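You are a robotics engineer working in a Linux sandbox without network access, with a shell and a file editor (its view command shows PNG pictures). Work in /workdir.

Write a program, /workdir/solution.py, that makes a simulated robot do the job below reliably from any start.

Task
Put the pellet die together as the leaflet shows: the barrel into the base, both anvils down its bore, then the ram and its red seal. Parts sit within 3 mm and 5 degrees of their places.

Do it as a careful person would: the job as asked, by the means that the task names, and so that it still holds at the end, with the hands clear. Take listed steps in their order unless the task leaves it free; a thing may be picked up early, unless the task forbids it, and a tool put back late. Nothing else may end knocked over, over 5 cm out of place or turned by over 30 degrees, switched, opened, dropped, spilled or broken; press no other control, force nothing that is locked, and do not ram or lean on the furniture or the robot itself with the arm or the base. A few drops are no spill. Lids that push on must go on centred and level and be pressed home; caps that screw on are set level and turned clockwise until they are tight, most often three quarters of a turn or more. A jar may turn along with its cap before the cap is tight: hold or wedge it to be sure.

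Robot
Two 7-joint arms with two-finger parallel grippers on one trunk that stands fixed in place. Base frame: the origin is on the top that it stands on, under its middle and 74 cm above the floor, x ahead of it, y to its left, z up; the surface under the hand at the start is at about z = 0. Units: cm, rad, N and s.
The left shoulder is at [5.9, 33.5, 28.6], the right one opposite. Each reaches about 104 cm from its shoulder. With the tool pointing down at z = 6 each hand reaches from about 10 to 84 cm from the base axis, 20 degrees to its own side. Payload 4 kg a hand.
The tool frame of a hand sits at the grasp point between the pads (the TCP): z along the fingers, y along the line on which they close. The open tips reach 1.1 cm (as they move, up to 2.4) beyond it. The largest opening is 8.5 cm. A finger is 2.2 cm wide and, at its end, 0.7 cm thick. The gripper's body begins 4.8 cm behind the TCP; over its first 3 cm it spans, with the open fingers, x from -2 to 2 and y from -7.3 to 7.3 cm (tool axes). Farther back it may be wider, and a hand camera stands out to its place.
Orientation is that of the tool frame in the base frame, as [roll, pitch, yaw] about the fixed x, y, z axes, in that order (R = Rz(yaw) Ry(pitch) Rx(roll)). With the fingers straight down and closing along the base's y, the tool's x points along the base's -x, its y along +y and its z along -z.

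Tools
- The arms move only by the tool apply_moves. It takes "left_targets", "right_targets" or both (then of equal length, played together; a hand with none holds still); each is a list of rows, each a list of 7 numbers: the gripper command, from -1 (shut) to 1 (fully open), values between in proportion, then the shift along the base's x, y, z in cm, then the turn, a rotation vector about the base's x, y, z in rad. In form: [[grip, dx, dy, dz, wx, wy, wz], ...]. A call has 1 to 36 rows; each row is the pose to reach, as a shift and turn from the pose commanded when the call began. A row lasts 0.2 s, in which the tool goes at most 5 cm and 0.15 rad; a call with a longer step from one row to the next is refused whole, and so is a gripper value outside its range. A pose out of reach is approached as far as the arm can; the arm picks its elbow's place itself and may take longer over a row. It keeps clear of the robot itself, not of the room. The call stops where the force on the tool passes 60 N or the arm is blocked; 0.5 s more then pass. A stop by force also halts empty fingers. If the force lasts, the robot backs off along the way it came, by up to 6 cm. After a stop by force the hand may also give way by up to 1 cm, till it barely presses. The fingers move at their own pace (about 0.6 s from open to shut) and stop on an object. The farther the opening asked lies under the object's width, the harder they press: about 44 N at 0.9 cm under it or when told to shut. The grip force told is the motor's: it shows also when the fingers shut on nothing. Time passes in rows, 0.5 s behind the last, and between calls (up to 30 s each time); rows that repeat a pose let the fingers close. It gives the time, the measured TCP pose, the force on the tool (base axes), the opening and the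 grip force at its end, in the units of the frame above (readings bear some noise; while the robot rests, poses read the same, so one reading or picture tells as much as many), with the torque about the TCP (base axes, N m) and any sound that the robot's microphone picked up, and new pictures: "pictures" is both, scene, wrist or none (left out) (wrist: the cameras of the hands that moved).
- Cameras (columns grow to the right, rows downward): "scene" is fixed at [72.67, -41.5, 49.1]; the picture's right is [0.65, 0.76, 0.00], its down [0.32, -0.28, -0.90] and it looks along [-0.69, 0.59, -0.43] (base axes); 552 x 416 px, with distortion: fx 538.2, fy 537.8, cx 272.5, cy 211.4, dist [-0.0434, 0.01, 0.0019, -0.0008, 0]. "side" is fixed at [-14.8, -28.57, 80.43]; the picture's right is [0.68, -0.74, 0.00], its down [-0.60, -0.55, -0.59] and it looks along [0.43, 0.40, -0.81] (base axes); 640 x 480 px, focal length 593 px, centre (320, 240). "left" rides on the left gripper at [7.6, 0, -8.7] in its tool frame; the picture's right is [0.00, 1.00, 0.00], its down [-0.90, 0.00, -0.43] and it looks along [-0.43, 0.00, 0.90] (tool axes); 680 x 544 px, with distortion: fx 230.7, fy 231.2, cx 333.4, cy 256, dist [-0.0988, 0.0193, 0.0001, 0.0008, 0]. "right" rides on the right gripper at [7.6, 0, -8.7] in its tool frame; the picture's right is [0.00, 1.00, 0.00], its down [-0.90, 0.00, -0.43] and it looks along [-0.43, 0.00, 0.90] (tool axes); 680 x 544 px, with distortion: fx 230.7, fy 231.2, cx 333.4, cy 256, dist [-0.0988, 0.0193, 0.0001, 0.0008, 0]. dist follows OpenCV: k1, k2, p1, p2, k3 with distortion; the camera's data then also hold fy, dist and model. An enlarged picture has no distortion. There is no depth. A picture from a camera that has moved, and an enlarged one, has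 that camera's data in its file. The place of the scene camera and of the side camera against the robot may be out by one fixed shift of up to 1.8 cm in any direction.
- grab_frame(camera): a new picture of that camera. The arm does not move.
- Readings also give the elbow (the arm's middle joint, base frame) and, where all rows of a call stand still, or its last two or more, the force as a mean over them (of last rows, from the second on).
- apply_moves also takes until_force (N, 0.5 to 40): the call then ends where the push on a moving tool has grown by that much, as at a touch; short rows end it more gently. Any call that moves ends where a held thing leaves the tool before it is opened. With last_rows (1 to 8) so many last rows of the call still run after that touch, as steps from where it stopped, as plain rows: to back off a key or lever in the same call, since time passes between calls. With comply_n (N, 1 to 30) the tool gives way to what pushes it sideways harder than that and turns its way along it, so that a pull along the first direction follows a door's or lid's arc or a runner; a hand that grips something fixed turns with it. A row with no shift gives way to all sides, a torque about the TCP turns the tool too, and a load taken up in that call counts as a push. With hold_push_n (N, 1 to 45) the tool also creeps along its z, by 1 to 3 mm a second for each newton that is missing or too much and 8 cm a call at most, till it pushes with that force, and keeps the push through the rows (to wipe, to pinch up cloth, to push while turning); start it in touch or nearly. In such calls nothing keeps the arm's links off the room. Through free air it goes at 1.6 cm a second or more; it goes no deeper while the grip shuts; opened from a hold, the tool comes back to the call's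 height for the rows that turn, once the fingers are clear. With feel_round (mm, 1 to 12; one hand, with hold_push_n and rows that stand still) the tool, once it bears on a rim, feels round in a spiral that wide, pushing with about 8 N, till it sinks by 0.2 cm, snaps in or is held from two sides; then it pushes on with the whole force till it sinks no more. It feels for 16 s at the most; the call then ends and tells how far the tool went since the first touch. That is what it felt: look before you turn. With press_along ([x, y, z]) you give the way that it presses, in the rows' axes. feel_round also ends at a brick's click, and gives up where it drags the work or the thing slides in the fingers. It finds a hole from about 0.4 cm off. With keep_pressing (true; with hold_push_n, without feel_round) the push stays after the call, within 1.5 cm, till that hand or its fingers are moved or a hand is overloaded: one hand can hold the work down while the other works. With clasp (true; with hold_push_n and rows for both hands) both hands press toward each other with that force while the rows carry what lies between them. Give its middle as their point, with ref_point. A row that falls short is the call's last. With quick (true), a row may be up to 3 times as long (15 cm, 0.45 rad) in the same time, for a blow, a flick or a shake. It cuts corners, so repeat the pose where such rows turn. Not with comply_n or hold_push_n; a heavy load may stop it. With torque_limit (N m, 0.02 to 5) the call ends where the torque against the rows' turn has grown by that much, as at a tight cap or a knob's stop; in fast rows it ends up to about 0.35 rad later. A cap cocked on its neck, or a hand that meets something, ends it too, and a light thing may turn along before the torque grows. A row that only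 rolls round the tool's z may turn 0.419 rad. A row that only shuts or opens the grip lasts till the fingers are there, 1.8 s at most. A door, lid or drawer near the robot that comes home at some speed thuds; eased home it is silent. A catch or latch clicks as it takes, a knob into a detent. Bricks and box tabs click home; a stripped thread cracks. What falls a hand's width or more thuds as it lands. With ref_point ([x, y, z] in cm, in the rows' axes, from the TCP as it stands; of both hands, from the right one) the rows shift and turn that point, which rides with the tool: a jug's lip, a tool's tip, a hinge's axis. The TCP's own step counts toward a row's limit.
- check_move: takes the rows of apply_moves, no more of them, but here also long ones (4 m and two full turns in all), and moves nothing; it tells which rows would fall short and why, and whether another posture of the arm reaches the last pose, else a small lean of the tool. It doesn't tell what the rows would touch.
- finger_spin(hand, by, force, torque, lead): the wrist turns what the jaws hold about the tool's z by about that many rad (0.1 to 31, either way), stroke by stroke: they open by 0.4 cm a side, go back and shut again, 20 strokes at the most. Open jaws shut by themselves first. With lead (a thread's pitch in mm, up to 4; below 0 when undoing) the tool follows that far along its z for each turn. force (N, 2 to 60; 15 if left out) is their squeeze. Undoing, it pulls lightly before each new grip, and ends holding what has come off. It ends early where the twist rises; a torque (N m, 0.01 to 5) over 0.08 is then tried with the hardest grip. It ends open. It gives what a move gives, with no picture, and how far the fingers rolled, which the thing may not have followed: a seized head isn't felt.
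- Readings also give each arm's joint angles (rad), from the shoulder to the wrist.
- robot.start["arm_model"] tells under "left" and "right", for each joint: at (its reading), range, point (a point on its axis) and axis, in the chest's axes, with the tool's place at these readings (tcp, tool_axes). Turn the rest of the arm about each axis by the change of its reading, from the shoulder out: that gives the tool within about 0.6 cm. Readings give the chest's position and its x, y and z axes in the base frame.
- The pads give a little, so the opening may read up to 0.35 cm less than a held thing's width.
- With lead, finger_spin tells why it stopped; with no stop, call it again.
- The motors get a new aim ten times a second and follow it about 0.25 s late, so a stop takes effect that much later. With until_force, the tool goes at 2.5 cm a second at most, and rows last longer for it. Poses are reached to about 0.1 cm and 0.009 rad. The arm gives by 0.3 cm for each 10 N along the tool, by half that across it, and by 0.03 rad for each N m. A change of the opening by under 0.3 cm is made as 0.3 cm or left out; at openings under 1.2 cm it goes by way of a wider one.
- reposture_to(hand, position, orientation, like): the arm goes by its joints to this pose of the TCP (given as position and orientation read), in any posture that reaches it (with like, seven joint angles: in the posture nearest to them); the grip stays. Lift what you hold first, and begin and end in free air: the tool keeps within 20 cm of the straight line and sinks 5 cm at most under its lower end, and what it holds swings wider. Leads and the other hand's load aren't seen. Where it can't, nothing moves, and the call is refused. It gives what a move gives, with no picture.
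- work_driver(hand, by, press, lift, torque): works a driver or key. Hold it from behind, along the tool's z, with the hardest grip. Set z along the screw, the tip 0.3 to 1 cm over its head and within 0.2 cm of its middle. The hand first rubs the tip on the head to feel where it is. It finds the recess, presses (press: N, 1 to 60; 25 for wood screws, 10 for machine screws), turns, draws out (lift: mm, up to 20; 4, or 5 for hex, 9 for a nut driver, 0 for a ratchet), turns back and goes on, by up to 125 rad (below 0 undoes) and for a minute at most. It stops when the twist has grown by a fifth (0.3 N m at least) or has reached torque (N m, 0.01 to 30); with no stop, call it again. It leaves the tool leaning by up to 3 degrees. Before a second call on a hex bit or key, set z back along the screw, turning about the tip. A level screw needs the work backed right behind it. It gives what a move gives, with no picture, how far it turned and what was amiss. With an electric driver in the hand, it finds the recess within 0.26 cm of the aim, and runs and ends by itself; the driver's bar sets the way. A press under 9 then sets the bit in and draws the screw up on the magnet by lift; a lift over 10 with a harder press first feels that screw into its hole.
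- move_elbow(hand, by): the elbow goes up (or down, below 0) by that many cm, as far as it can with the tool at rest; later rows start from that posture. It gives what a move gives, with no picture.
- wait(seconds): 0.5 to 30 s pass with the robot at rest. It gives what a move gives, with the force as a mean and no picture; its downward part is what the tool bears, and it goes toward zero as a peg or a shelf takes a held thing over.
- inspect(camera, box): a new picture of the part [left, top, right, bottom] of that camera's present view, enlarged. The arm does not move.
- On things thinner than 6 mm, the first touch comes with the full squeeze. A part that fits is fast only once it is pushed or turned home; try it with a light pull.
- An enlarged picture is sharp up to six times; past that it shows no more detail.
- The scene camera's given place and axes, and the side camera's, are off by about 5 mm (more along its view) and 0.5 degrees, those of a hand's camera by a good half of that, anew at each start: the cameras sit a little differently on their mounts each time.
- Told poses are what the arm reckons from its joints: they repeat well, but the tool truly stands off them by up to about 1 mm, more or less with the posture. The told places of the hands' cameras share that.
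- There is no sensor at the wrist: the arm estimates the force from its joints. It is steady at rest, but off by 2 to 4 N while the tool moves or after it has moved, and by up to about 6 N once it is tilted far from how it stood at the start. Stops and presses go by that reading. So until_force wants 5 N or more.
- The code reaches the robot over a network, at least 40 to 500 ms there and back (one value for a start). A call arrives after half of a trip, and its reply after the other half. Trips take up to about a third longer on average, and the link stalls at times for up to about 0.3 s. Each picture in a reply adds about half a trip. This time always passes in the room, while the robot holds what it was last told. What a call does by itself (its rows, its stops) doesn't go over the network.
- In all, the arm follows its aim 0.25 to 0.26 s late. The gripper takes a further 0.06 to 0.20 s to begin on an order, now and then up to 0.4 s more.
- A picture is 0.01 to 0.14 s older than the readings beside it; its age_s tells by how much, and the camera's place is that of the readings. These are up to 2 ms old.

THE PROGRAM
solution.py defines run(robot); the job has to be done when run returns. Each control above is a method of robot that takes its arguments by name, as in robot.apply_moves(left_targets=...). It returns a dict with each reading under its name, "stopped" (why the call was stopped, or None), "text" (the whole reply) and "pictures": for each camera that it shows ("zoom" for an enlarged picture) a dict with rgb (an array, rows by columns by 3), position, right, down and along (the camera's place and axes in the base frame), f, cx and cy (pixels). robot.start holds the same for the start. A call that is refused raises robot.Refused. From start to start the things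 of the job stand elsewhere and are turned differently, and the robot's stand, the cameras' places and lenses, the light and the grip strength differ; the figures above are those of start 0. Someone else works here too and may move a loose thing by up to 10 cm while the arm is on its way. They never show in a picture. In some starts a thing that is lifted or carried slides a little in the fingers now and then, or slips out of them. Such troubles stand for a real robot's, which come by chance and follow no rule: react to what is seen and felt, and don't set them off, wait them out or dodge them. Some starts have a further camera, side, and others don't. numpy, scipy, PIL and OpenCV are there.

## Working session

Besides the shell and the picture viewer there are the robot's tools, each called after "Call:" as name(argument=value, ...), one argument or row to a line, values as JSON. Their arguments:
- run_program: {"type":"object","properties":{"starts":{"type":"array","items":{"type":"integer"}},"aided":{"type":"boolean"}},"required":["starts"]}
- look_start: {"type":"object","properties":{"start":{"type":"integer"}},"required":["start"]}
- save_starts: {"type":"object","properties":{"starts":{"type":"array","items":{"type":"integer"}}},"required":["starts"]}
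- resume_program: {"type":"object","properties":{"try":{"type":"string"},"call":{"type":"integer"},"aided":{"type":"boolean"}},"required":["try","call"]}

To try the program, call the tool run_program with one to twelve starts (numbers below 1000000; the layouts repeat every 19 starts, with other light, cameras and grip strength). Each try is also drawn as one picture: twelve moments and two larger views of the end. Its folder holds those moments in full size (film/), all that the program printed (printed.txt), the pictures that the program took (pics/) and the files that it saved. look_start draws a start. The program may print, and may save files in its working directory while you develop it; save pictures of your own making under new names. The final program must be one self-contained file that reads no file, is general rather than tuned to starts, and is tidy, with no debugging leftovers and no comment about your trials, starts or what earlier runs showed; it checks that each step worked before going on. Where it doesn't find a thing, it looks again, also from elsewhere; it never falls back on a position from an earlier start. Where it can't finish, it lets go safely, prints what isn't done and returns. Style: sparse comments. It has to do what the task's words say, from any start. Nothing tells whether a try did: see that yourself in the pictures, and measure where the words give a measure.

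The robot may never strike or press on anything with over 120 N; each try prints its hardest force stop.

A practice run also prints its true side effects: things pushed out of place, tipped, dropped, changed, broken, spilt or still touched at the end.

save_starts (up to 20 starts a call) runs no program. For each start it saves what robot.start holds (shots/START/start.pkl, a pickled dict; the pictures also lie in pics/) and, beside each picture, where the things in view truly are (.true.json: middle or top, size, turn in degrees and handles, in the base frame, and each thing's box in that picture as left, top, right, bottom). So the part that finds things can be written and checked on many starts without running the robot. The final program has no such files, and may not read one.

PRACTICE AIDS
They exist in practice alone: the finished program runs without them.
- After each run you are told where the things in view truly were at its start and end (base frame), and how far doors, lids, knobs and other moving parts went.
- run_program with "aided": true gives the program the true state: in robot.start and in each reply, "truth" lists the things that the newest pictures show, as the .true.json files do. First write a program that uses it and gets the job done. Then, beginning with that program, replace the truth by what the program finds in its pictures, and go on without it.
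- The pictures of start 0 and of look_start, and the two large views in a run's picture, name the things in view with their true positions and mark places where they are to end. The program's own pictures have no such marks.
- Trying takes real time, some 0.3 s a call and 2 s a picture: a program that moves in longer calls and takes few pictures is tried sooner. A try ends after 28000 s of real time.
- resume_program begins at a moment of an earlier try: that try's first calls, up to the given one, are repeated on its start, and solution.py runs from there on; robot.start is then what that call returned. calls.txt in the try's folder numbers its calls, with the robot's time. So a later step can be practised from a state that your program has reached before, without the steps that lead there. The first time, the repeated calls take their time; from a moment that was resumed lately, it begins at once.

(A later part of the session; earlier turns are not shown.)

```bash
cd /workdir && ls && wc -l p*.py tail_dev.py
```

```text
__pycache__
build.sh
dev.py
ds.py
ed.py
lg.py
mont.py
ov.py
p1_vision.py
p2_scene.py
p3_arms.py
p4_job.py
p5_work.py
pics
runs
shots
sm.py
sol.py
solution.py
start0
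t.py
t1.py
t2.py
t3.py
t4.py
t5.py
t6.py
t7.py
t8.py
t9.py
t_held.py
tail_dev.py
v
vis.py
  484 p1_vision.py
   72 p2_scene.py
  314 p3_arms.py
  260 p4_job.py
  565 p5_work.py
  106 tail_dev.py
 1801 total
```

```bash
cd /workdir && cat p1_vision.py
```

```text
"""Assemble the pellet die: barrel into the base, two anvils, the ram, then the red seal.

Units are cm, rad and N. A pose is a 4x4 matrix; a part's axis is its pose's z.
"""
import itertools
from dataclasses import dataclass, field
from functools import cached_property, lru_cache

import cv2
import numpy as np
from numpy.lib.stride_tricks import sliding_window_view
from scipy.spatial import ConvexHull
from scipy.spatial.transform import Rotation

X, Y, UP = np.eye(3)


# ---------------------------------------------------------------- geometry

def unit(v):
    return v / np.maximum(np.linalg.norm(v, axis=-1, keepdims=True), 1e-9)


def wrap(angle):
    return (angle + np.pi) % (2 * np.pi) - np.pi


def heading(angle):
    return np.array([np.cos(angle), np.sin(angle), 0.0])


def bearing(v):
    return np.arctan2(v[1], v[0])


def pose(position=(0, 0, 0), turn=(0, 0, 0)):
    m = np.eye(4)
    m[:3, :3] = cv2.Rodrigues(np.array(turn, float))[0]
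    m[:3, 3] = position
    return m


def along(position, axis):
    """The pose at `position` whose z is `axis`."""
    cross = np.cross(UP, axis)
    hinge = unit(cross) if cross.any() else X
    return pose(position, hinge * np.arctan2(np.linalg.norm(cross), axis[2]))


def shifted(m, by):
    m = m.copy()
    m[:3, 3] += by
    return m


def apply(m, points):
    return np.asarray(points) @ m[:3, :3].T + m[:3, 3]


def turn_between(a, b):
    return Rotation.from_matrix(b[:3, :3] @ a[:3, :3].T).as_rotvec()


def swing_between(a, b):
    return np.linalg.norm(turn_between(a, b))


def gap(a, b):
    return np.linalg.norm(a[:3, 3] - b[:3, 3])


def flat_gap(a, b):
    return np.linalg.norm(a[:2, 3] - b[:2, 3])


def tilt(m):
    return np.arccos(min(abs(m[2, 2]), 1))


def circle(n):
    angle = np.arange(n) * 2 * np.pi / n
    return np.column_stack([np.cos(angle), np.sin(angle), np.zeros(n)])


def segments(pairs, spacing):
    """Points and tangents along straight edges."""
    points, tangents = [], []
    for a, b in np.asarray(pairs, float):
        n = max(2, int(np.linalg.norm(b - a) / spacing))
        points.append(a + np.outer((np.arange(n) + 0.5) / n, b - a))
        tangents.append(np.tile(unit(b - a), (n, 1)))
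    return np.vstack(points), np.vstack(tangents)


def joined(edge_sets):
    return tuple(np.vstack(column) for column in zip(*edge_sets))


class Solid:
    """A convex body, as the planes that bound it."""

    def __init__(self, corners):
        self.corners = np.asarray(corners, float)
        self.hull = ConvexHull(self.corners)
        self.planes = np.unique(self.hull.equations.round(5), axis=0)
        self.low, self.high = self.corners.min(0), self.corners.max(0)

    def placed(self, at):
        return Solid(apply(at, self.corners))

    def distance(self, points):
        return (points @ self.planes[:, :3].T + self.planes[:, 3]).max(-1)

    def hides(self, eye, points):
        start = self.planes[:, :3] @ eye + self.planes[:, 3]
        end = points @ self.planes[:, :3].T + self.planes[:, 3]
        cut = start / np.where(start == end, 1e-9, start - end)
        enter = np.where(start > 0, np.where(end < 0, cut, np.inf), 0).max(-1)
        leave = np.where((start <= 0) & (end > 0), cut, 1).min(-1)
        return enter < leave

    def wires(self, spacing):
        pairs = {tuple(sorted(p)) for face in self.hull.simplices for p in itertools.combinations(face, 2)}
        inner, _ = segments(self.corners[sorted(pairs)], spacing)
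        return np.vstack([self.corners[self.hull.vertices], inner])


def grid(*ranges):
    return list(itertools.product(*ranges))


def box(*ranges):
    return Solid(grid(*ranges))


def rod(a, b, radius, sides=16):
    a, b = np.array(a, float), np.array(b, float)
    ring = apply(along(a, unit(b - a)), radius * circle(sides))
    return Solid(np.vstack([ring, ring + b - a]))


def hidden_by(solids, eye, points):
    hidden = np.zeros(len(points), bool)
    for solid in solids:
        hidden |= solid.hides(eye, points)
    return hidden


def clearances(points, solids, limit):
    """The least distance from the points to each solid, up to `limit`."""
    low, high = points.min(0) - limit, points.max(0) + limit
    return np.array([min(limit, s.distance(points).min()) if np.all((s.high > low) & (s.low < high)) else limit
                     for s in solids])


# ---------------------------------------------------------------- shapes

@dataclass(eq=False)
class Part:
    """A turned part, with its origin in its middle."""
    name: str
    radius: float
    height: float
    chamfer: float
    bore: float = 0.0
    bore_chamfer: float = 0.0
    bands: tuple = ()

    @cached_property
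    def solid(self):
        end = (self.height / 2 - 0.02) * UP
        return rod(-end, end, self.radius - 0.02)

    @property
    def extent(self):
        return np.hypot(self.radius, self.height / 2)

    def middle_height(self, lean):
        return self.radius * np.sin(lean) + self.height / 2 * np.cos(lean)

    def edges(self, eye, n=48):
        """Points and tangents of the rims and flanks that are seen from `eye`."""
        r, h, c, k = self.radius, self.height / 2, self.chamfer, self.bore_chamfer
        out = circle(n)
        around = out[:, [1, 0, 2]] * [-1, 1, 0]
        rims = [(r, z, [(1, 0)]) for z in self.bands]
        for s in (1, -1):
            rims += [(r - c, s * h, [(0, s), (1, s)]), (r, s * (h - c), [(1, 0), (1, s)])]
            if self.bore and s * eye[2] > h:
                rims += [(self.bore + k, s * h, [(0, s)]), (self.bore, s * (h - k), [(-1, s)])]
        edges = []
        for radius, z, faces in rims:
            seen = np.any([a * (out @ eye - radius) + b * (eye[2] - z) > 0 for a, b in faces], 0)
            edges.append((radius * out[seen] + z * UP, around[seen]))
        reach = np.hypot(*eye[:2])
        if reach > 1.5 * r:
            count = np.clip(self.height * reach / np.linalg.norm(eye) * n / (2 * np.pi * r), 2, n / 2)
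            feet = [r * heading(bearing(eye) + s * np.arccos(r / reach)) for s in (1, -1)]
            edges.append(segments([(f - (h - c) * UP, f + (h - c) * UP) for f in feet], self.height / count))
        return joined(edges)


BASE = Part("base", 3.6, 2.4, 0.045, 2.03, 0.12)
BARREL = Part("barrel", 2.0, 4.0, 0.055, 0.665, 0.12, bands=(-0.245, 0.15))
ANVIL = Part("anvil", 0.65, 1.0, 0.05)
RAM = Part("ram", 0.65, 5.8, 0.1)
SEAL = Part("seal", 1.3, 1.0, 0.05, 0.675, 0.1)


class Squeezed:
    """A soft part that is pressed oval, by the share `loss` along the direction `across`."""

    def __init__(self, part, across, loss):
        sideways = np.cross(across, UP)
        self.part, self.stretch = part, np.eye(3) - loss * np.outer(across, across) + 0.012 * np.outer(sideways, sideways)

    def edges(self, eye, n=48):
        return tuple(a @ self.stretch for a in self.part.edges(eye, n))


class Stack:
    """Parts on one axis, each with the height of its middle over the stack's origin."""

    def __init__(self, layers):
        self.layers = layers

    def edges(self, eye, n=48):
        edges = []
        for i, (part, z) in enumerate(self.layers):
            points, tangents = part.edges(eye - z * UP, n)
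            points = points + z * UP
            shown = np.ones(len(points), bool)
            for other, level in self.layers[:i] + self.layers[i + 1:]:
                shown &= ~other.solid.hides(eye - level * UP, points - level * UP)
            edges.append((points[shown], tangents[shown]))
        return joined(edges)


class Holder:
    """The blue plate with the ram's socket; its origin is on the table."""
    half, top = np.array([9.0, 6.0]), 0.8
    socket, socket_radius, socket_top = np.array([6.0, 2.5, 0.0]), 1.4, 2.4

    def edges(self, eye, n=48):
        plate = [(x * self.half[0], y * self.half[1], self.top) for x, y in ((1, 1), (-1, 1), (-1, -1), (1, -1))]
        label = [((-4, y, self.top), (4, y, self.top)) for y in (-5.8, -4.75)]
        out = circle(n // 2)
        rim = self.socket + self.socket_radius * out + self.socket_top * UP
        return joined([segments(list(zip(plate, plate[1:] + plate[:1])) + label, 30 / n), (rim, np.cross(UP, out))])

    def outside(self, at, point):
        """How far the point lies beyond the plate's rim."""
        return np.max(np.abs(apply(np.linalg.inv(at), point)[:2]) - self.half)

    def on_label(self, at, points):
        local = apply(np.linalg.inv(at), points)
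        return (np.abs(local[:, 0]) < 4.8) & (np.abs(local[:, 1] + 5.3) < 1)

    def solids(self, at):
        plate = box(*[(-h, h) for h in self.half], (0, self.top - 0.02))
        socket = rod(self.socket, self.socket + self.socket_top * UP, self.socket_radius)
        return plate.placed(at), socket.placed(at)


HOLDER = Holder()
PAD_HALF, PAD_LENGTH, PAD_CORNER, PAD_RUBBER, PAD_THICKNESS = 1.1, 3.75, 0.5, 0.158, 0.66


def tip_reach(width):
    """How far the finger tips stand beyond the TCP."""
    return np.interp(width, [0, 1.3, 2.6, 4, 5, 6, 7.3, 8.5], [2.42, 2.44, 2.39, 2.25, 2.09, 1.89, 1.53, 1.09])


class Pads:
    """The finger pads in the tool's frame."""

    def __init__(self, width):
        self.width = width

    def edges(self, eye, n=48):
        half, r, tip = PAD_HALF, PAD_CORNER, tip_reach(self.width)
        root, pairs = tip - PAD_LENGTH, []
        centre = np.array([half - r, 0, tip - r])
        sight = unit((centre - eye) * [1, 0, 1])
        crown = centre + r * np.array([sight[2], 0, -sight[0]])
        for s in (1, -1):
            face, seam, back = (s * (self.width / 2 + d) for d in (0, PAD_RUBBER, PAD_THICKNESS))
            pairs += [((half, y, root + 0.1), (half, y, tip - r - 0.1)) for y in (seam, back)]
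            pairs += [((half, seam, root), (half, back, root)),
                      ((-half, face, root + 1.2), (-half, face, tip - r - 0.1)),
                      ((half - r - 0.1, face, tip), (r + 0.1 - half, face, tip)),
                      (crown + (face + s * 0.1) * Y, crown + (back - s * 0.1) * Y)]
        return joined(segments([p], np.linalg.norm(np.subtract(*p)) * 4 / n) for p in pairs)


# ---------------------------------------------------------------- pictures

class View:
    """A picture with its camera model; `frame` has the axes right, down and along."""

    def __init__(self, picture, frame=None):
        self.picture, self.rgb = picture, picture["rgb"]
        if frame is None:
            frame = np.eye(4)
            frame[:3] = np.column_stack([picture[k] for k in ("right", "down", "along", "position")])
        self.frame, self.eye = frame, frame[:3, 3]
        self.f = np.array([picture["f"], picture.get("fy", picture["f"])])
        self.centre = np.array([picture["cx"], picture["cy"]]) - 0.5
        self.dist = np.asarray(picture.get("dist", np.zeros(5)), float)
        self.size = np.array(self.rgb.shape[1::-1])

    def shrunk(self, factor):
        size = np.rint(self.size * min(factor, 1)).astype(int)
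        ratio = size / self.size
        (f, fy), (cx, cy) = self.f * ratio, (self.centre + 0.5) * ratio
        rgb = cv2.resize(self.rgb, size.tolist(), interpolation=cv2.INTER_AREA)
        return View(dict(rgb=rgb, f=f, fy=fy, cx=cx, cy=cy, dist=self.dist), self.frame)

    def project(self, points):
        local = (np.asarray(points) - self.eye) @ self.frame[:3, :3]
        xy = local[..., :2] / np.maximum(local[..., 2:], 1e-3)
        r2 = np.minimum(np.sum(xy ** 2, -1, keepdims=True), 9)
        k1, k2, p1, p2 = self.dist[:4]
        skew = 2 * xy * (xy @ [p2, p1])[..., None] + r2 * [p2, p1]
        return (xy * (1 + k1 * r2 + k2 * r2 ** 2) + skew) * self.f + self.centre

    def on_plane(self, pixels, z):
        xy = (np.asarray(pixels, float).reshape(-1, 1, 2) - self.centre) / self.f
        xy = cv2.undistortPoints(xy, np.eye(3), self.dist).reshape(-1, 2)
        rays = np.column_stack([xy, np.ones(len(xy))]) @ self.frame[:3, :3].T
        return self.eye + rays * ((z - self.eye[2]) / np.minimum(rays[:, 2:], -1e-3))

    def inside(self, pixels, margin=2):
        return np.all((pixels >= margin) & (pixels < self.size - 1 - margin), -1)

    def scale(self, point):
        """Pixels for each cm at `point`."""
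        return self.f[0] / max((point - self.eye) @ self.frame[:3, 2], 1.0)

    def trace(self, points, tangents):
        pixels = self.project(points)
        t = unit(self.project(points + 0.01 * tangents) - pixels)
        return pixels, t[:, ::-1] * [1, -1]

    @cached_property
    def channels(self):
        return cv2.split(cv2.GaussianBlur(self.rgb.astype(np.float32), (0, 0), 0.7))

    @cached_property
    def red(self):
        r, g, b = self.channels
        return ((r - g) / (r + g + 20) > 0.27) & (r > b)

    @cached_property
    def tone(self):
        return cv2.GaussianBlur(22 * np.sqrt(self.rgb.astype(np.float32) + 8), (0, 0), 0.9)

    @cached_property
    def gradients(self):
        gx = cv2.Sobel(self.tone, cv2.CV_32F, 1, 0, scale=1 / 8)
        gy = cv2.Sobel(self.tone, cv2.CV_32F, 0, 1, scale=1 / 8)
        return (gx * gx).mean(2), (gy * gy).mean(2), (gx * gy).mean(2)

    @cached_property
    def grain(self):
        xx, yy, _ = self.gradients
        return max(1.0, 3 * float(np.sqrt(np.percentile((xx + yy)[::3, ::3], 35))))

    @cached_property
    def directions(self):
        """Edge directions as doubled angles, weighted by a strength that saturates."""
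        xx, yy, xy = self.gradients
        return (xx - yy + 2j * xy).astype(np.complex64) / (xx + yy + self.grain ** 2)

    def edge_offsets(self, pixels, normals, window):
        """For each point, the offset along its normal to the likeliest edge, and its weight."""
        steps = np.arange(-int(window) - 2, int(window) + 3)
        profile = 0
        for side in (-1.5, 0, 1.5):
            at = (pixels + side * normals[:, ::-1] * [1, -1])[:, None] + steps[:, None] * normals[:, None]
            profile = profile + cv2.remap(self.tone, at.astype(np.float32), None, cv2.INTER_LINEAR,
                                          borderMode=cv2.BORDER_REPLICATE) / 3
        slope = np.sqrt(np.mean((profile[:, 2:] - profile[:, :-2]) ** 2, 2)) / 2
        before, here, after = slope[:, :-2], slope[:, 1:-1], slope[:, 2:]
        offset = steps[2:-2] + 0.5 * (before - after) / np.minimum(before - 2 * here + after, -1e-6)
        strength = ((here > before) & (here >= after)) * here ** 2 / (here ** 2 + (2 * self.grain) ** 2)
        best = np.argmax(strength * np.exp(-1.5 * (offset / window) ** 2), 1)[:, None]
        return np.take_along_axis(offset, best, 1)[:, 0], np.take_along_axis(strength, best, 1)[:, 0]


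def visible_edges(view, shape, at, screens=(), n=48):
    """The shape's edge points in the picture, but for those behind the solids in `screens`."""
    points, tangents = shape.edges(apply(np.linalg.inv(at), view.eye), n)
    points, tangents = apply(at, points), tangents @ at[:3, :3].T
    pixels, normals = view.trace(points, tangents)
    keep = view.inside(pixels) & ~hidden_by(screens, view.eye, points)
    return points[keep], pixels[keep], normals[keep]


def share_in_view(view, shape, at, screens=()):
    return len(visible_edges(view, shape, at, screens)[0]) / len(shape.edges(apply(np.linalg.inv(at), view.eye))[0])


def agreement(view, shape, at, screens=(), all_round=False):
    """The share of the shape's edges that the picture shows; with `all_round`, a side that lacks spoils it."""
    points, pixels, normals = visible_edges(view, shape, at, screens)
    if len(points) < 40:
        return 0.0
    offset, strength = view.edge_offsets(pixels, normals, 2)
    u, v = np.rint(pixels + np.clip(offset, -2, 2)[:, None] * normals).astype(int).T
    aligned = (view.directions[v, u] * (normals @ [1, -1j]) ** 2).real
    shown = np.maximum(aligned, 0) ** 2 * (strength > 0) * np.exp(-(offset / 1.5) ** 2)
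    outward = normals * np.sign(np.sum(normals * (pixels - view.project(at[:3, 3])), 1))[:, None]
    sides = [outward @ side[:2] > 0.7 for side in circle(12)] * all_round
    return float(min([shown.mean()] + [0.1 + 2 * shown[side].mean() for side in sides if side.sum() > 4]))


def fit(view, shape, guess, sigma, window=8, screens=(), prior=None, axes=np.eye(3)):
    """Lay the shape's edges on the picture's; `sigma` is the prior's spread along and about `axes`."""
    prior = guess if prior is None else prior
    sigma, at = np.asarray(sigma, float), guess.copy()
    for w in np.geomspace(max(window, 2), 2, 7):
        points, pixels, normals = visible_edges(view, shape, at, screens, 72)
        if len(points) < 20:
            break
        offset, strength = view.edge_offsets(pixels, normals, w)
        motions = [np.broadcast_to(a, points.shape) for a in axes.T]
        motions += [np.cross(a, points - at[:3, 3]) for a in axes.T]
        jac = np.sum((view.project(points + 1e-3 * np.array(motions)) - pixels) * normals, 2).T / 1e-3
        away = np.r_[(at[:3, 3] - prior[:3, 3]) @ axes, turn_between(prior, at) @ axes]
        step = np.zeros(6)
        for spread in (w, w / 2, w / 3):
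            weight = strength / (1 + ((offset - jac @ step) / spread) ** 2) ** 2 / (2 * w) ** 2
            normal = jac.T @ (jac * weight[:, None]) + np.diag(sigma ** -2)
            step = np.linalg.solve(normal, jac.T @ (weight * offset) - away / sigma ** 2)
        at[:3, :3] = pose(turn=axes @ step[3:])[:3, :3] @ at[:3, :3]
        at[:3, 3] += axes @ step[:3]
    return at, agreement(view, shape, at, screens)


def best_fit(view, shape, guesses, sigma, window=8, **options):
    return max((fit(view, shape, guess, sigma, window, **options) for guess in guesses), key=lambda r: r[1])


def nudged(at, step, axes=(X, Y)):
    return [at] + [shifted(at, s * step * axis) for axis in axes for s in (1, -1)]


def search(view, shape, rests, wanted, part, count):
    """The poses at which the shape, of about the part's size, best matches the picture.

    Each of `rests` is a way in which the shape may stand at the origin; `wanted` tells
    for an array of positions whether they are to be tried.
    """
    pixels_per_cm = max(5, 12 / part.radius)
    small = view.shrunk(pixels_per_cm / view.scale(view.on_plane(view.size / 2, 0)[0]))
    bins, pad, cell = 12, 64, int(np.clip(0.14 * small.f[0], 12, 90))
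    turns = np.exp(-2j * np.pi * np.arange(bins) / bins).astype(np.complex64)
    match = (small.directions * turns[:, None, None]).real
    match = np.pad(match * np.abs(match), ((0, 0), (pad, pad + cell), (pad, pad + cell)))
    windows = sliding_window_view(match, (cell, cell), axis=(1, 2))
    found = []
    for corner in map(np.array, grid(*(range(0, n, cell) for n in small.size))):
        middle = corner + cell // 2
        probes = corner + cell * np.array(grid(*[np.linspace(0, 1, 4)] * 2))
        if not wanted(small.on_plane(probes, rests[0][2, 3])).any():
            continue
        for rest in rests:
            at = rest.copy()
            at[:3, 3] = small.on_plane(middle, rest[2, 3])[0]
            points, tangents = shape.edges(apply(np.linalg.inv(at), small.eye), 28)
            pixels, normals = small.trace(apply(at, points), tangents @ at[:3, :3].T)
            u, v = (np.clip(np.rint(pixels - middle), -pad, pad).astype(int) + corner + pad).T
            k = np.rint(np.angle(normals @ [1, 1j]) * bins / np.pi).astype(int) % bins
            scores = windows[k, v, u].mean(0)
            peaks = (scores == cv2.dilate(scores, np.ones((9, 9)))) & (scores > 0.15)
            found += [(scores[row, col], corner + (col, row), rest) for row, col in np.argwhere(peaks)]
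    poses = []
    for _, pixel, rest in sorted(found, key=lambda f: -f[0])[:60 * count]:
        at = rest.copy()
        at[:3, 3] = small.on_plane(pixel, rest[2, 3])[0]
        if len(poses) < count and sum(gap(at, p) < 8 / pixels_per_cm for p in poses) < 2 and wanted(at[None, :3, 3])[0]:
            poses.append(at)
    return poses
```

```bash
cd /workdir && cat p4_job.py
```

```text
# ---------------------------------------------------------------- the bench

SEEN = 0.33
SPOTS = np.array(grid(np.arange(-14, 82, 2.0), np.arange(-70, 71, 2.0), (0.6,)))
LEANS = {BASE: (), BARREL: (0.28,), ANVIL: (), RAM: (), SEAL: (0.4, 0.62)}


@dataclass(eq=False)
class Thing:
    """A part on the bench; `seat` is the height of its middle in the finished die."""
    part: Part
    seat: float
    at: np.ndarray = None
    last: np.ndarray = None
    entered: bool = False
    seated: bool = False
    fell: bool = False
    attempts: int = 0
    decoys: list = field(default_factory=list)

    def lose(self, near=None):
        self.last = near if near is not None else self.last if self.at is None else self.at[:3, 3]
        self.at, self.entered = None, False


def resting_poses(part, fallen):
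    if fallen:
        return [pose((part.radius + 0.4) * UP, np.pi / 2 * hinge) for hinge in circle(32)[:16]]
    upright = pose((0, 0, part.height / 2 + {BASE: 0, RAM: HOLDER.top}.get(part, 0.4)))
    return [upright] + [pose(part.middle_height(lean) * UP, lean * hinge) for lean, hinge in grid(LEANS[part], circle(12))]


class Bench:
    """What is known of the things on the table, and the ways of finding it out."""

    def __init__(self, robot):
        self.robot = robot
        self.hands = [Hand(robot, side) for side in ("left", "right")]
        self.base = Thing(BASE, 1.2, seated=True)
        self.pieces = [Thing(BARREL, 3.6), Thing(ANVIL, 2.1), Thing(ANVIL, 3.1), Thing(RAM, 6.5), Thing(SEAL, 6.1)]
        self.holder = self.leaflet = self.nipple = None
        self.holder_rank = self.leaflet_rank = 0.0

    # ---- model

    def other(self, hand):
        return self.hands[hand is self.hands[0]]

    def loose(self):
        return [t for t in self.pieces if not t.seated and t not in [h.load for h in self.hands]]

    def layers(self, extra=()):
        return [(t.part, t.seat - self.base.seat) for t in [self.base, *self.pieces]
                if (t.seated or t in extra) and t.part is not ANVIL]

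    def die_pose(self, height):
        return pose((*self.base.at[:2, 3], self.base.at[2, 3] - self.base.seat + height))

    def standing(self, but=()):
        """The solids of the parts, the robot's own fixed parts and the leaflet."""
        solids = [t.part.solid.placed(t.at) for t in self.loose() if t.at is not None and t not in but]
        if self.base.at is not None and self.base not in but:
            solids += [part.solid.placed(shifted(self.base.at, z * UP)) for part, z in self.layers()]
        if self.leaflet is not None:
            solids.append(LEAFLET.placed(self.leaflet))
        return solids + POST + [s for hand in self.hands for s in hand.column()]

    def screens(self, hand, *but):
        holder = list(HOLDER.solids(self.holder)) if self.holder is not None and HOLDER not in but else []
        return self.standing(but) + holder + hand.screens()

    def obstacles(self, hand, *but):
        solids = [TABLE] + self.standing(but) + self.other(hand).links()
        if self.holder is not None:
            solids += HOLDER.solids(self.holder)
        if self.base.at is not None and self.base not in but:
            low, middle, high = (self.die_pose(z)[:3, 3] for z in (0, 1.2, 1.8))
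            solids.append(rod(low, high, 5.7) if self.nipple is None else rod(middle, middle + 5.8 * self.nipple, 0.75, 8))
        return solids

    def floors(self, point):
        """The heights on which a part at `point` may rest."""
        if self.base.at is not None and flat_gap(pose(point), self.base.at) < BASE.radius + 1:
            return [0.0, BASE.height, BASE.height - 0.8, self.pieces[0].seat + BARREL.height / 2]
        outside = HOLDER.outside(self.holder, point)
        return [0.0] * int(outside > -2.5) + [HOLDER.top] * int(outside < 1.5)

    def can_rest(self, part, at, floor):
        outside = HOLDER.outside(self.holder, at[:3, 3])
        if 0.08 < tilt(at) < 1.3:
            return floor == 0 and abs(outside) < part.radius + 0.5
        return outside < 0.5 if floor == HOLDER.top else outside > 0.7 * part.radius - 0.4

    # ---- measuring

    def shape(self, thing):
        """The base is measured together with all that is seated in it."""
        return Stack(self.layers()) if thing is self.base else thing.part

    def settle(self, view, part, guess, screens):
        """Fit a loose part near `guess`, resting on what lies under it."""
        window = max(3, 0.2 * view.scale(guess[:3, 3]))
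        rough, _ = best_fit(view, part, nudged(guess, 0.15), [0.6, 0.6, 0.3] + [0.08] * 3, window, screens=screens)
        half = rough[:3, 2] * (np.sign(rough[2, 2]) or 1) * part.height / 2
        face = view.project(rough[:3, 3] + half)
        stances = [(part.height / 2 * UP, 0.002, 0.06)] * int(tilt(rough) < 0.8) + [(half, 0.05, 0)] * int(tilt(rough) > 0.08)
        options = []
        for (half, play, bonus), floor in grid(stances, self.floors(rough[:3, 3])):
            start = along((0, 0, 0), unit(half))
            start[:3, 3] = view.on_plane(face, floor + part.middle_height(tilt(start)) + half[2])[0] - half
            at, _ = fit(view, part, start, [0.5, 0.5, 0.05, play, play, play], 0.6 * window + 1.5, screens)
            score = agreement(view, part, at, screens, all_round=True)
            options.append((score + bonus * (score > SEEN) + 0.25 * self.can_rest(part, at, floor), score, at))
        _, score, at = max(options, key=lambda o: o[0])
        u, v = np.clip(view.project(apply(at, (part.radius + 0.65) / 2 * 1.15 * circle(12))), 0, view.size - 1).astype(int).T
        return at, score * ((view.red[v, u].mean() > 0.4) == (part is SEAL))

    def gauge(self, hand, thing, view, guess):
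        """The thing's pose near `guess`, and how well it matches."""
        screens = self.screens(hand, thing)
        if thing is not self.base:
            return self.settle(view, thing.part, guess, screens)
        return best_fit(view, self.shape(thing), nudged(pose((*guess[:2, 3], thing.seat)), 0.15),
                        [1, 1, 0.08, 0.002, 0.002, 0.002], max(3, 0.3 * view.scale(guess[:3, 3])), screens=screens)

    def examine(self, hand, thing, guess=None):
        """Measure the thing in an enlarged picture; tells whether it is there."""
        guess = thing.at if guess is None else guess
        middle = guess[:3, 3] + (thing is self.base) * 0.6 * self.layers()[-1][1] * UP
        view = hand.zoom(middle, thing.part.extent + 0.8)
        fits = [self.gauge(hand, thing, view, guess)]
        if fits[0][1] < 0.45:
            def near(points):
                return np.linalg.norm(points - guess[:3, 3], axis=1) < 2

            rest = shifted(guess, -guess[:3, 3] * [1, 1, 0])
            fits += [self.gauge(hand, thing, view, g) for g in search(view, self.shape(thing), [rest], near, thing.part, 3)]
        at, score = max(fits, key=lambda f: f[1])
        DEV.note(hand, view, thing, at, score, "examine", self.shape(thing), self.screens(hand, thing))  #DBG
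        if score <= SEEN or not self.vacant(thing, at):
            return False
        if thing is self.base and ((nipple := find_nipple(view, at)) is not None or thing.at is None):
            self.nipple = nipple
        thing.at = at
        return True

    def vacant(self, thing, at):
        """Whether no other known thing takes up that place."""
        others = self.standing([thing] + self.pieces * (thing is self.base))
        return clearances(at[None, :3, 3], others, 1).min() > 0.8 * min(thing.part.radius, 1)

    def glance(self, hand):
        """Take a wide picture and bring the holder and the leaflet up to date."""
        view = hand.look()
        self.read_furniture(view, self.screens(hand, HOLDER), 2)
        return view

    def read_furniture(self, view, screens, trust):
        at, score = find_leaflet(view)
        if score > 3.3 - 0.3 * trust and score + trust > self.leaflet_rank:
            self.leaflet, self.leaflet_rank = at, score + trust
        at, score = find_holder(view, screens)
        if self.holder is not None and share_in_view(view, HOLDER, self.holder, screens) > 0.45:
            kept, kept_score = fit_holder(view, self.holder, screens)
            if kept_score + 0.05 * (self.holder_rank > 2) > score:
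                at, score = kept, kept_score
        if score > SEEN and (trust or score > self.holder_rank):
            self.holder, self.holder_rank = at, score + trust
        DEV.furniture(self, score)  #DBG

    # ---- searching

    def odds(self, things):
        """For each of the table's spots, how likely it is that one of the missing things lies there."""
        def around(centre, spread):
            return np.exp(-np.linalg.norm((SPOTS - centre)[:, :2], axis=1) / spread) / spread ** 2

        odds = 0.0
        for thing in things:
            if thing.last is None:
                odds += around(self.holder[:3, 3], 14 if thing is self.base else 6)
            else:
                odds += around(thing.last, 5) + 0.1 * around(thing.last, 15) + 0.1 * around(self.holder[:3, 3], 7)
        return odds * np.all([solid.distance(SPOTS) > 0 for solid in self.standing()], 0)

    def tiles(self, hand, odds):
        """Enlarged pictures of the likeliest spots in view, whose odds then fall."""
        wide = hand.expected_view()
        pixels, ranges = wide.project(SPOTS), np.linalg.norm(SPOTS - wide.eye, axis=1)
        shown = wide.inside(pixels) & (ranges < 60) & ~hidden_by(self.screens(hand, HOLDER), wide.eye, SPOTS - 0.4 * UP)
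        least = 0.02 * odds.sum()
        for _ in range(8):
            best = np.argsort(-odds * shown)[:150]
            halves = np.clip([wide.size[1] / 42 * wide.scale(p) for p in SPOTS[best]], wide.size[1] / 12, wide.size[1] / 3)
            apart = np.max(np.abs(pixels[best, None] - pixels) * wide.size[1] / wide.size, 2)
            covers = (apart < 0.88 * halves[:, None]) & shown
            i = np.argmax(covers @ odds)
            if covers[i] @ odds <= least:
                return
            odds[covers[i]] *= 0.08
            yield hand.enlarge(pixels[best[i]], halves[i])

    def comb(self, hand, view, thing, fallen):
        """Search one picture for the thing."""
        part, screens = thing.part, self.screens(hand, thing, HOLDER, *self.pieces * (thing is self.base))
        if part is not RAM:
            screens.append(HOLDER.solids(self.holder)[1])

        def wanted(points):
            large = part.radius * view.f[0] > 9 * np.linalg.norm(points - view.eye, axis=1)
            doubts = sum((np.linalg.norm(points - decoy, axis=1) < 1.2 for decoy in thing.decoys), 0)
            doubts = doubts + fallen * (1 + (part is ANVIL) * HOLDER.on_label(self.holder, points))
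            return large & (doubts < 2) & ~hidden_by(screens, view.eye, points + 0.3 * UP)

        if part is SEAL and not view.red.any():
            return False
        guesses = search(view, self.shape(thing), resting_poses(part, fallen), wanted, part, 6)
        fits = [self.gauge(hand, thing, view, guess) for guess in guesses]
        tried = []
        for at, score in sorted(fits, key=lambda f: -f[1]):
            if score > SEEN - 0.03 and len(tried) < 2 and self.vacant(thing, at) and all(gap(at, t) > 1 for t in tried):
                print(f"    comb {part.name} {at[:3, 3].round(1)} {score:.2f} fallen {fallen}")  #DBG
                if self.examine(hand, thing, at):
                    return True
                tried.append(at)
        return False

    def scan(self, hand, things, odds, fallen=False):
        """Search from where the hand is for the things whose places aren't known: standing, then lying."""
        views = itertools.tee(itertools.chain([self.glance(hand)], self.tiles(hand, odds)))
        socket = pose(apply(self.holder, HOLDER.socket + (HOLDER.top + RAM.height / 2) * UP))
        for thing in things:
            if thing.part is RAM and thing.at is None and flat_gap(socket, hand.aim) < 25:
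                self.examine(hand, thing, socket)
        for lying in (False, True):
            for view in views[lying]:
                sought = [t for t in things if t.at is None and not (lying and (t is self.base or not (t.fell or fallen)))]
                for thing in sorted(sought, key=lambda t: -t.part.radius):
                    self.comb(hand, view, thing, lying)
                if all(t.at is not None for t in sought):
                    break

    def review(self, hand, target):
        """Check that what lies round the target is still where it was, and find what isn't."""
        wide = self.glance(hand)
        for thing in [self.base, *self.loose()]:
            if thing.at is None or thing is target:
                continue
            shown = share_in_view(wide, self.shape(thing), thing.at, self.screens(hand, thing))
            if flat_gap(thing.at, hand.aim) > 20 or shown < 0.7:
                continue
            if self.gauge(hand, thing, wide, thing.at)[1] < 0.25 and not self.examine(hand, thing):
                print(f"  review: {thing.part.name} not at its place")  #DBG
                before = thing.at
                thing.lose()
                self.scan(hand, [thing], self.odds([thing]))
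                if thing.at is None:
                    thing.at = before
```

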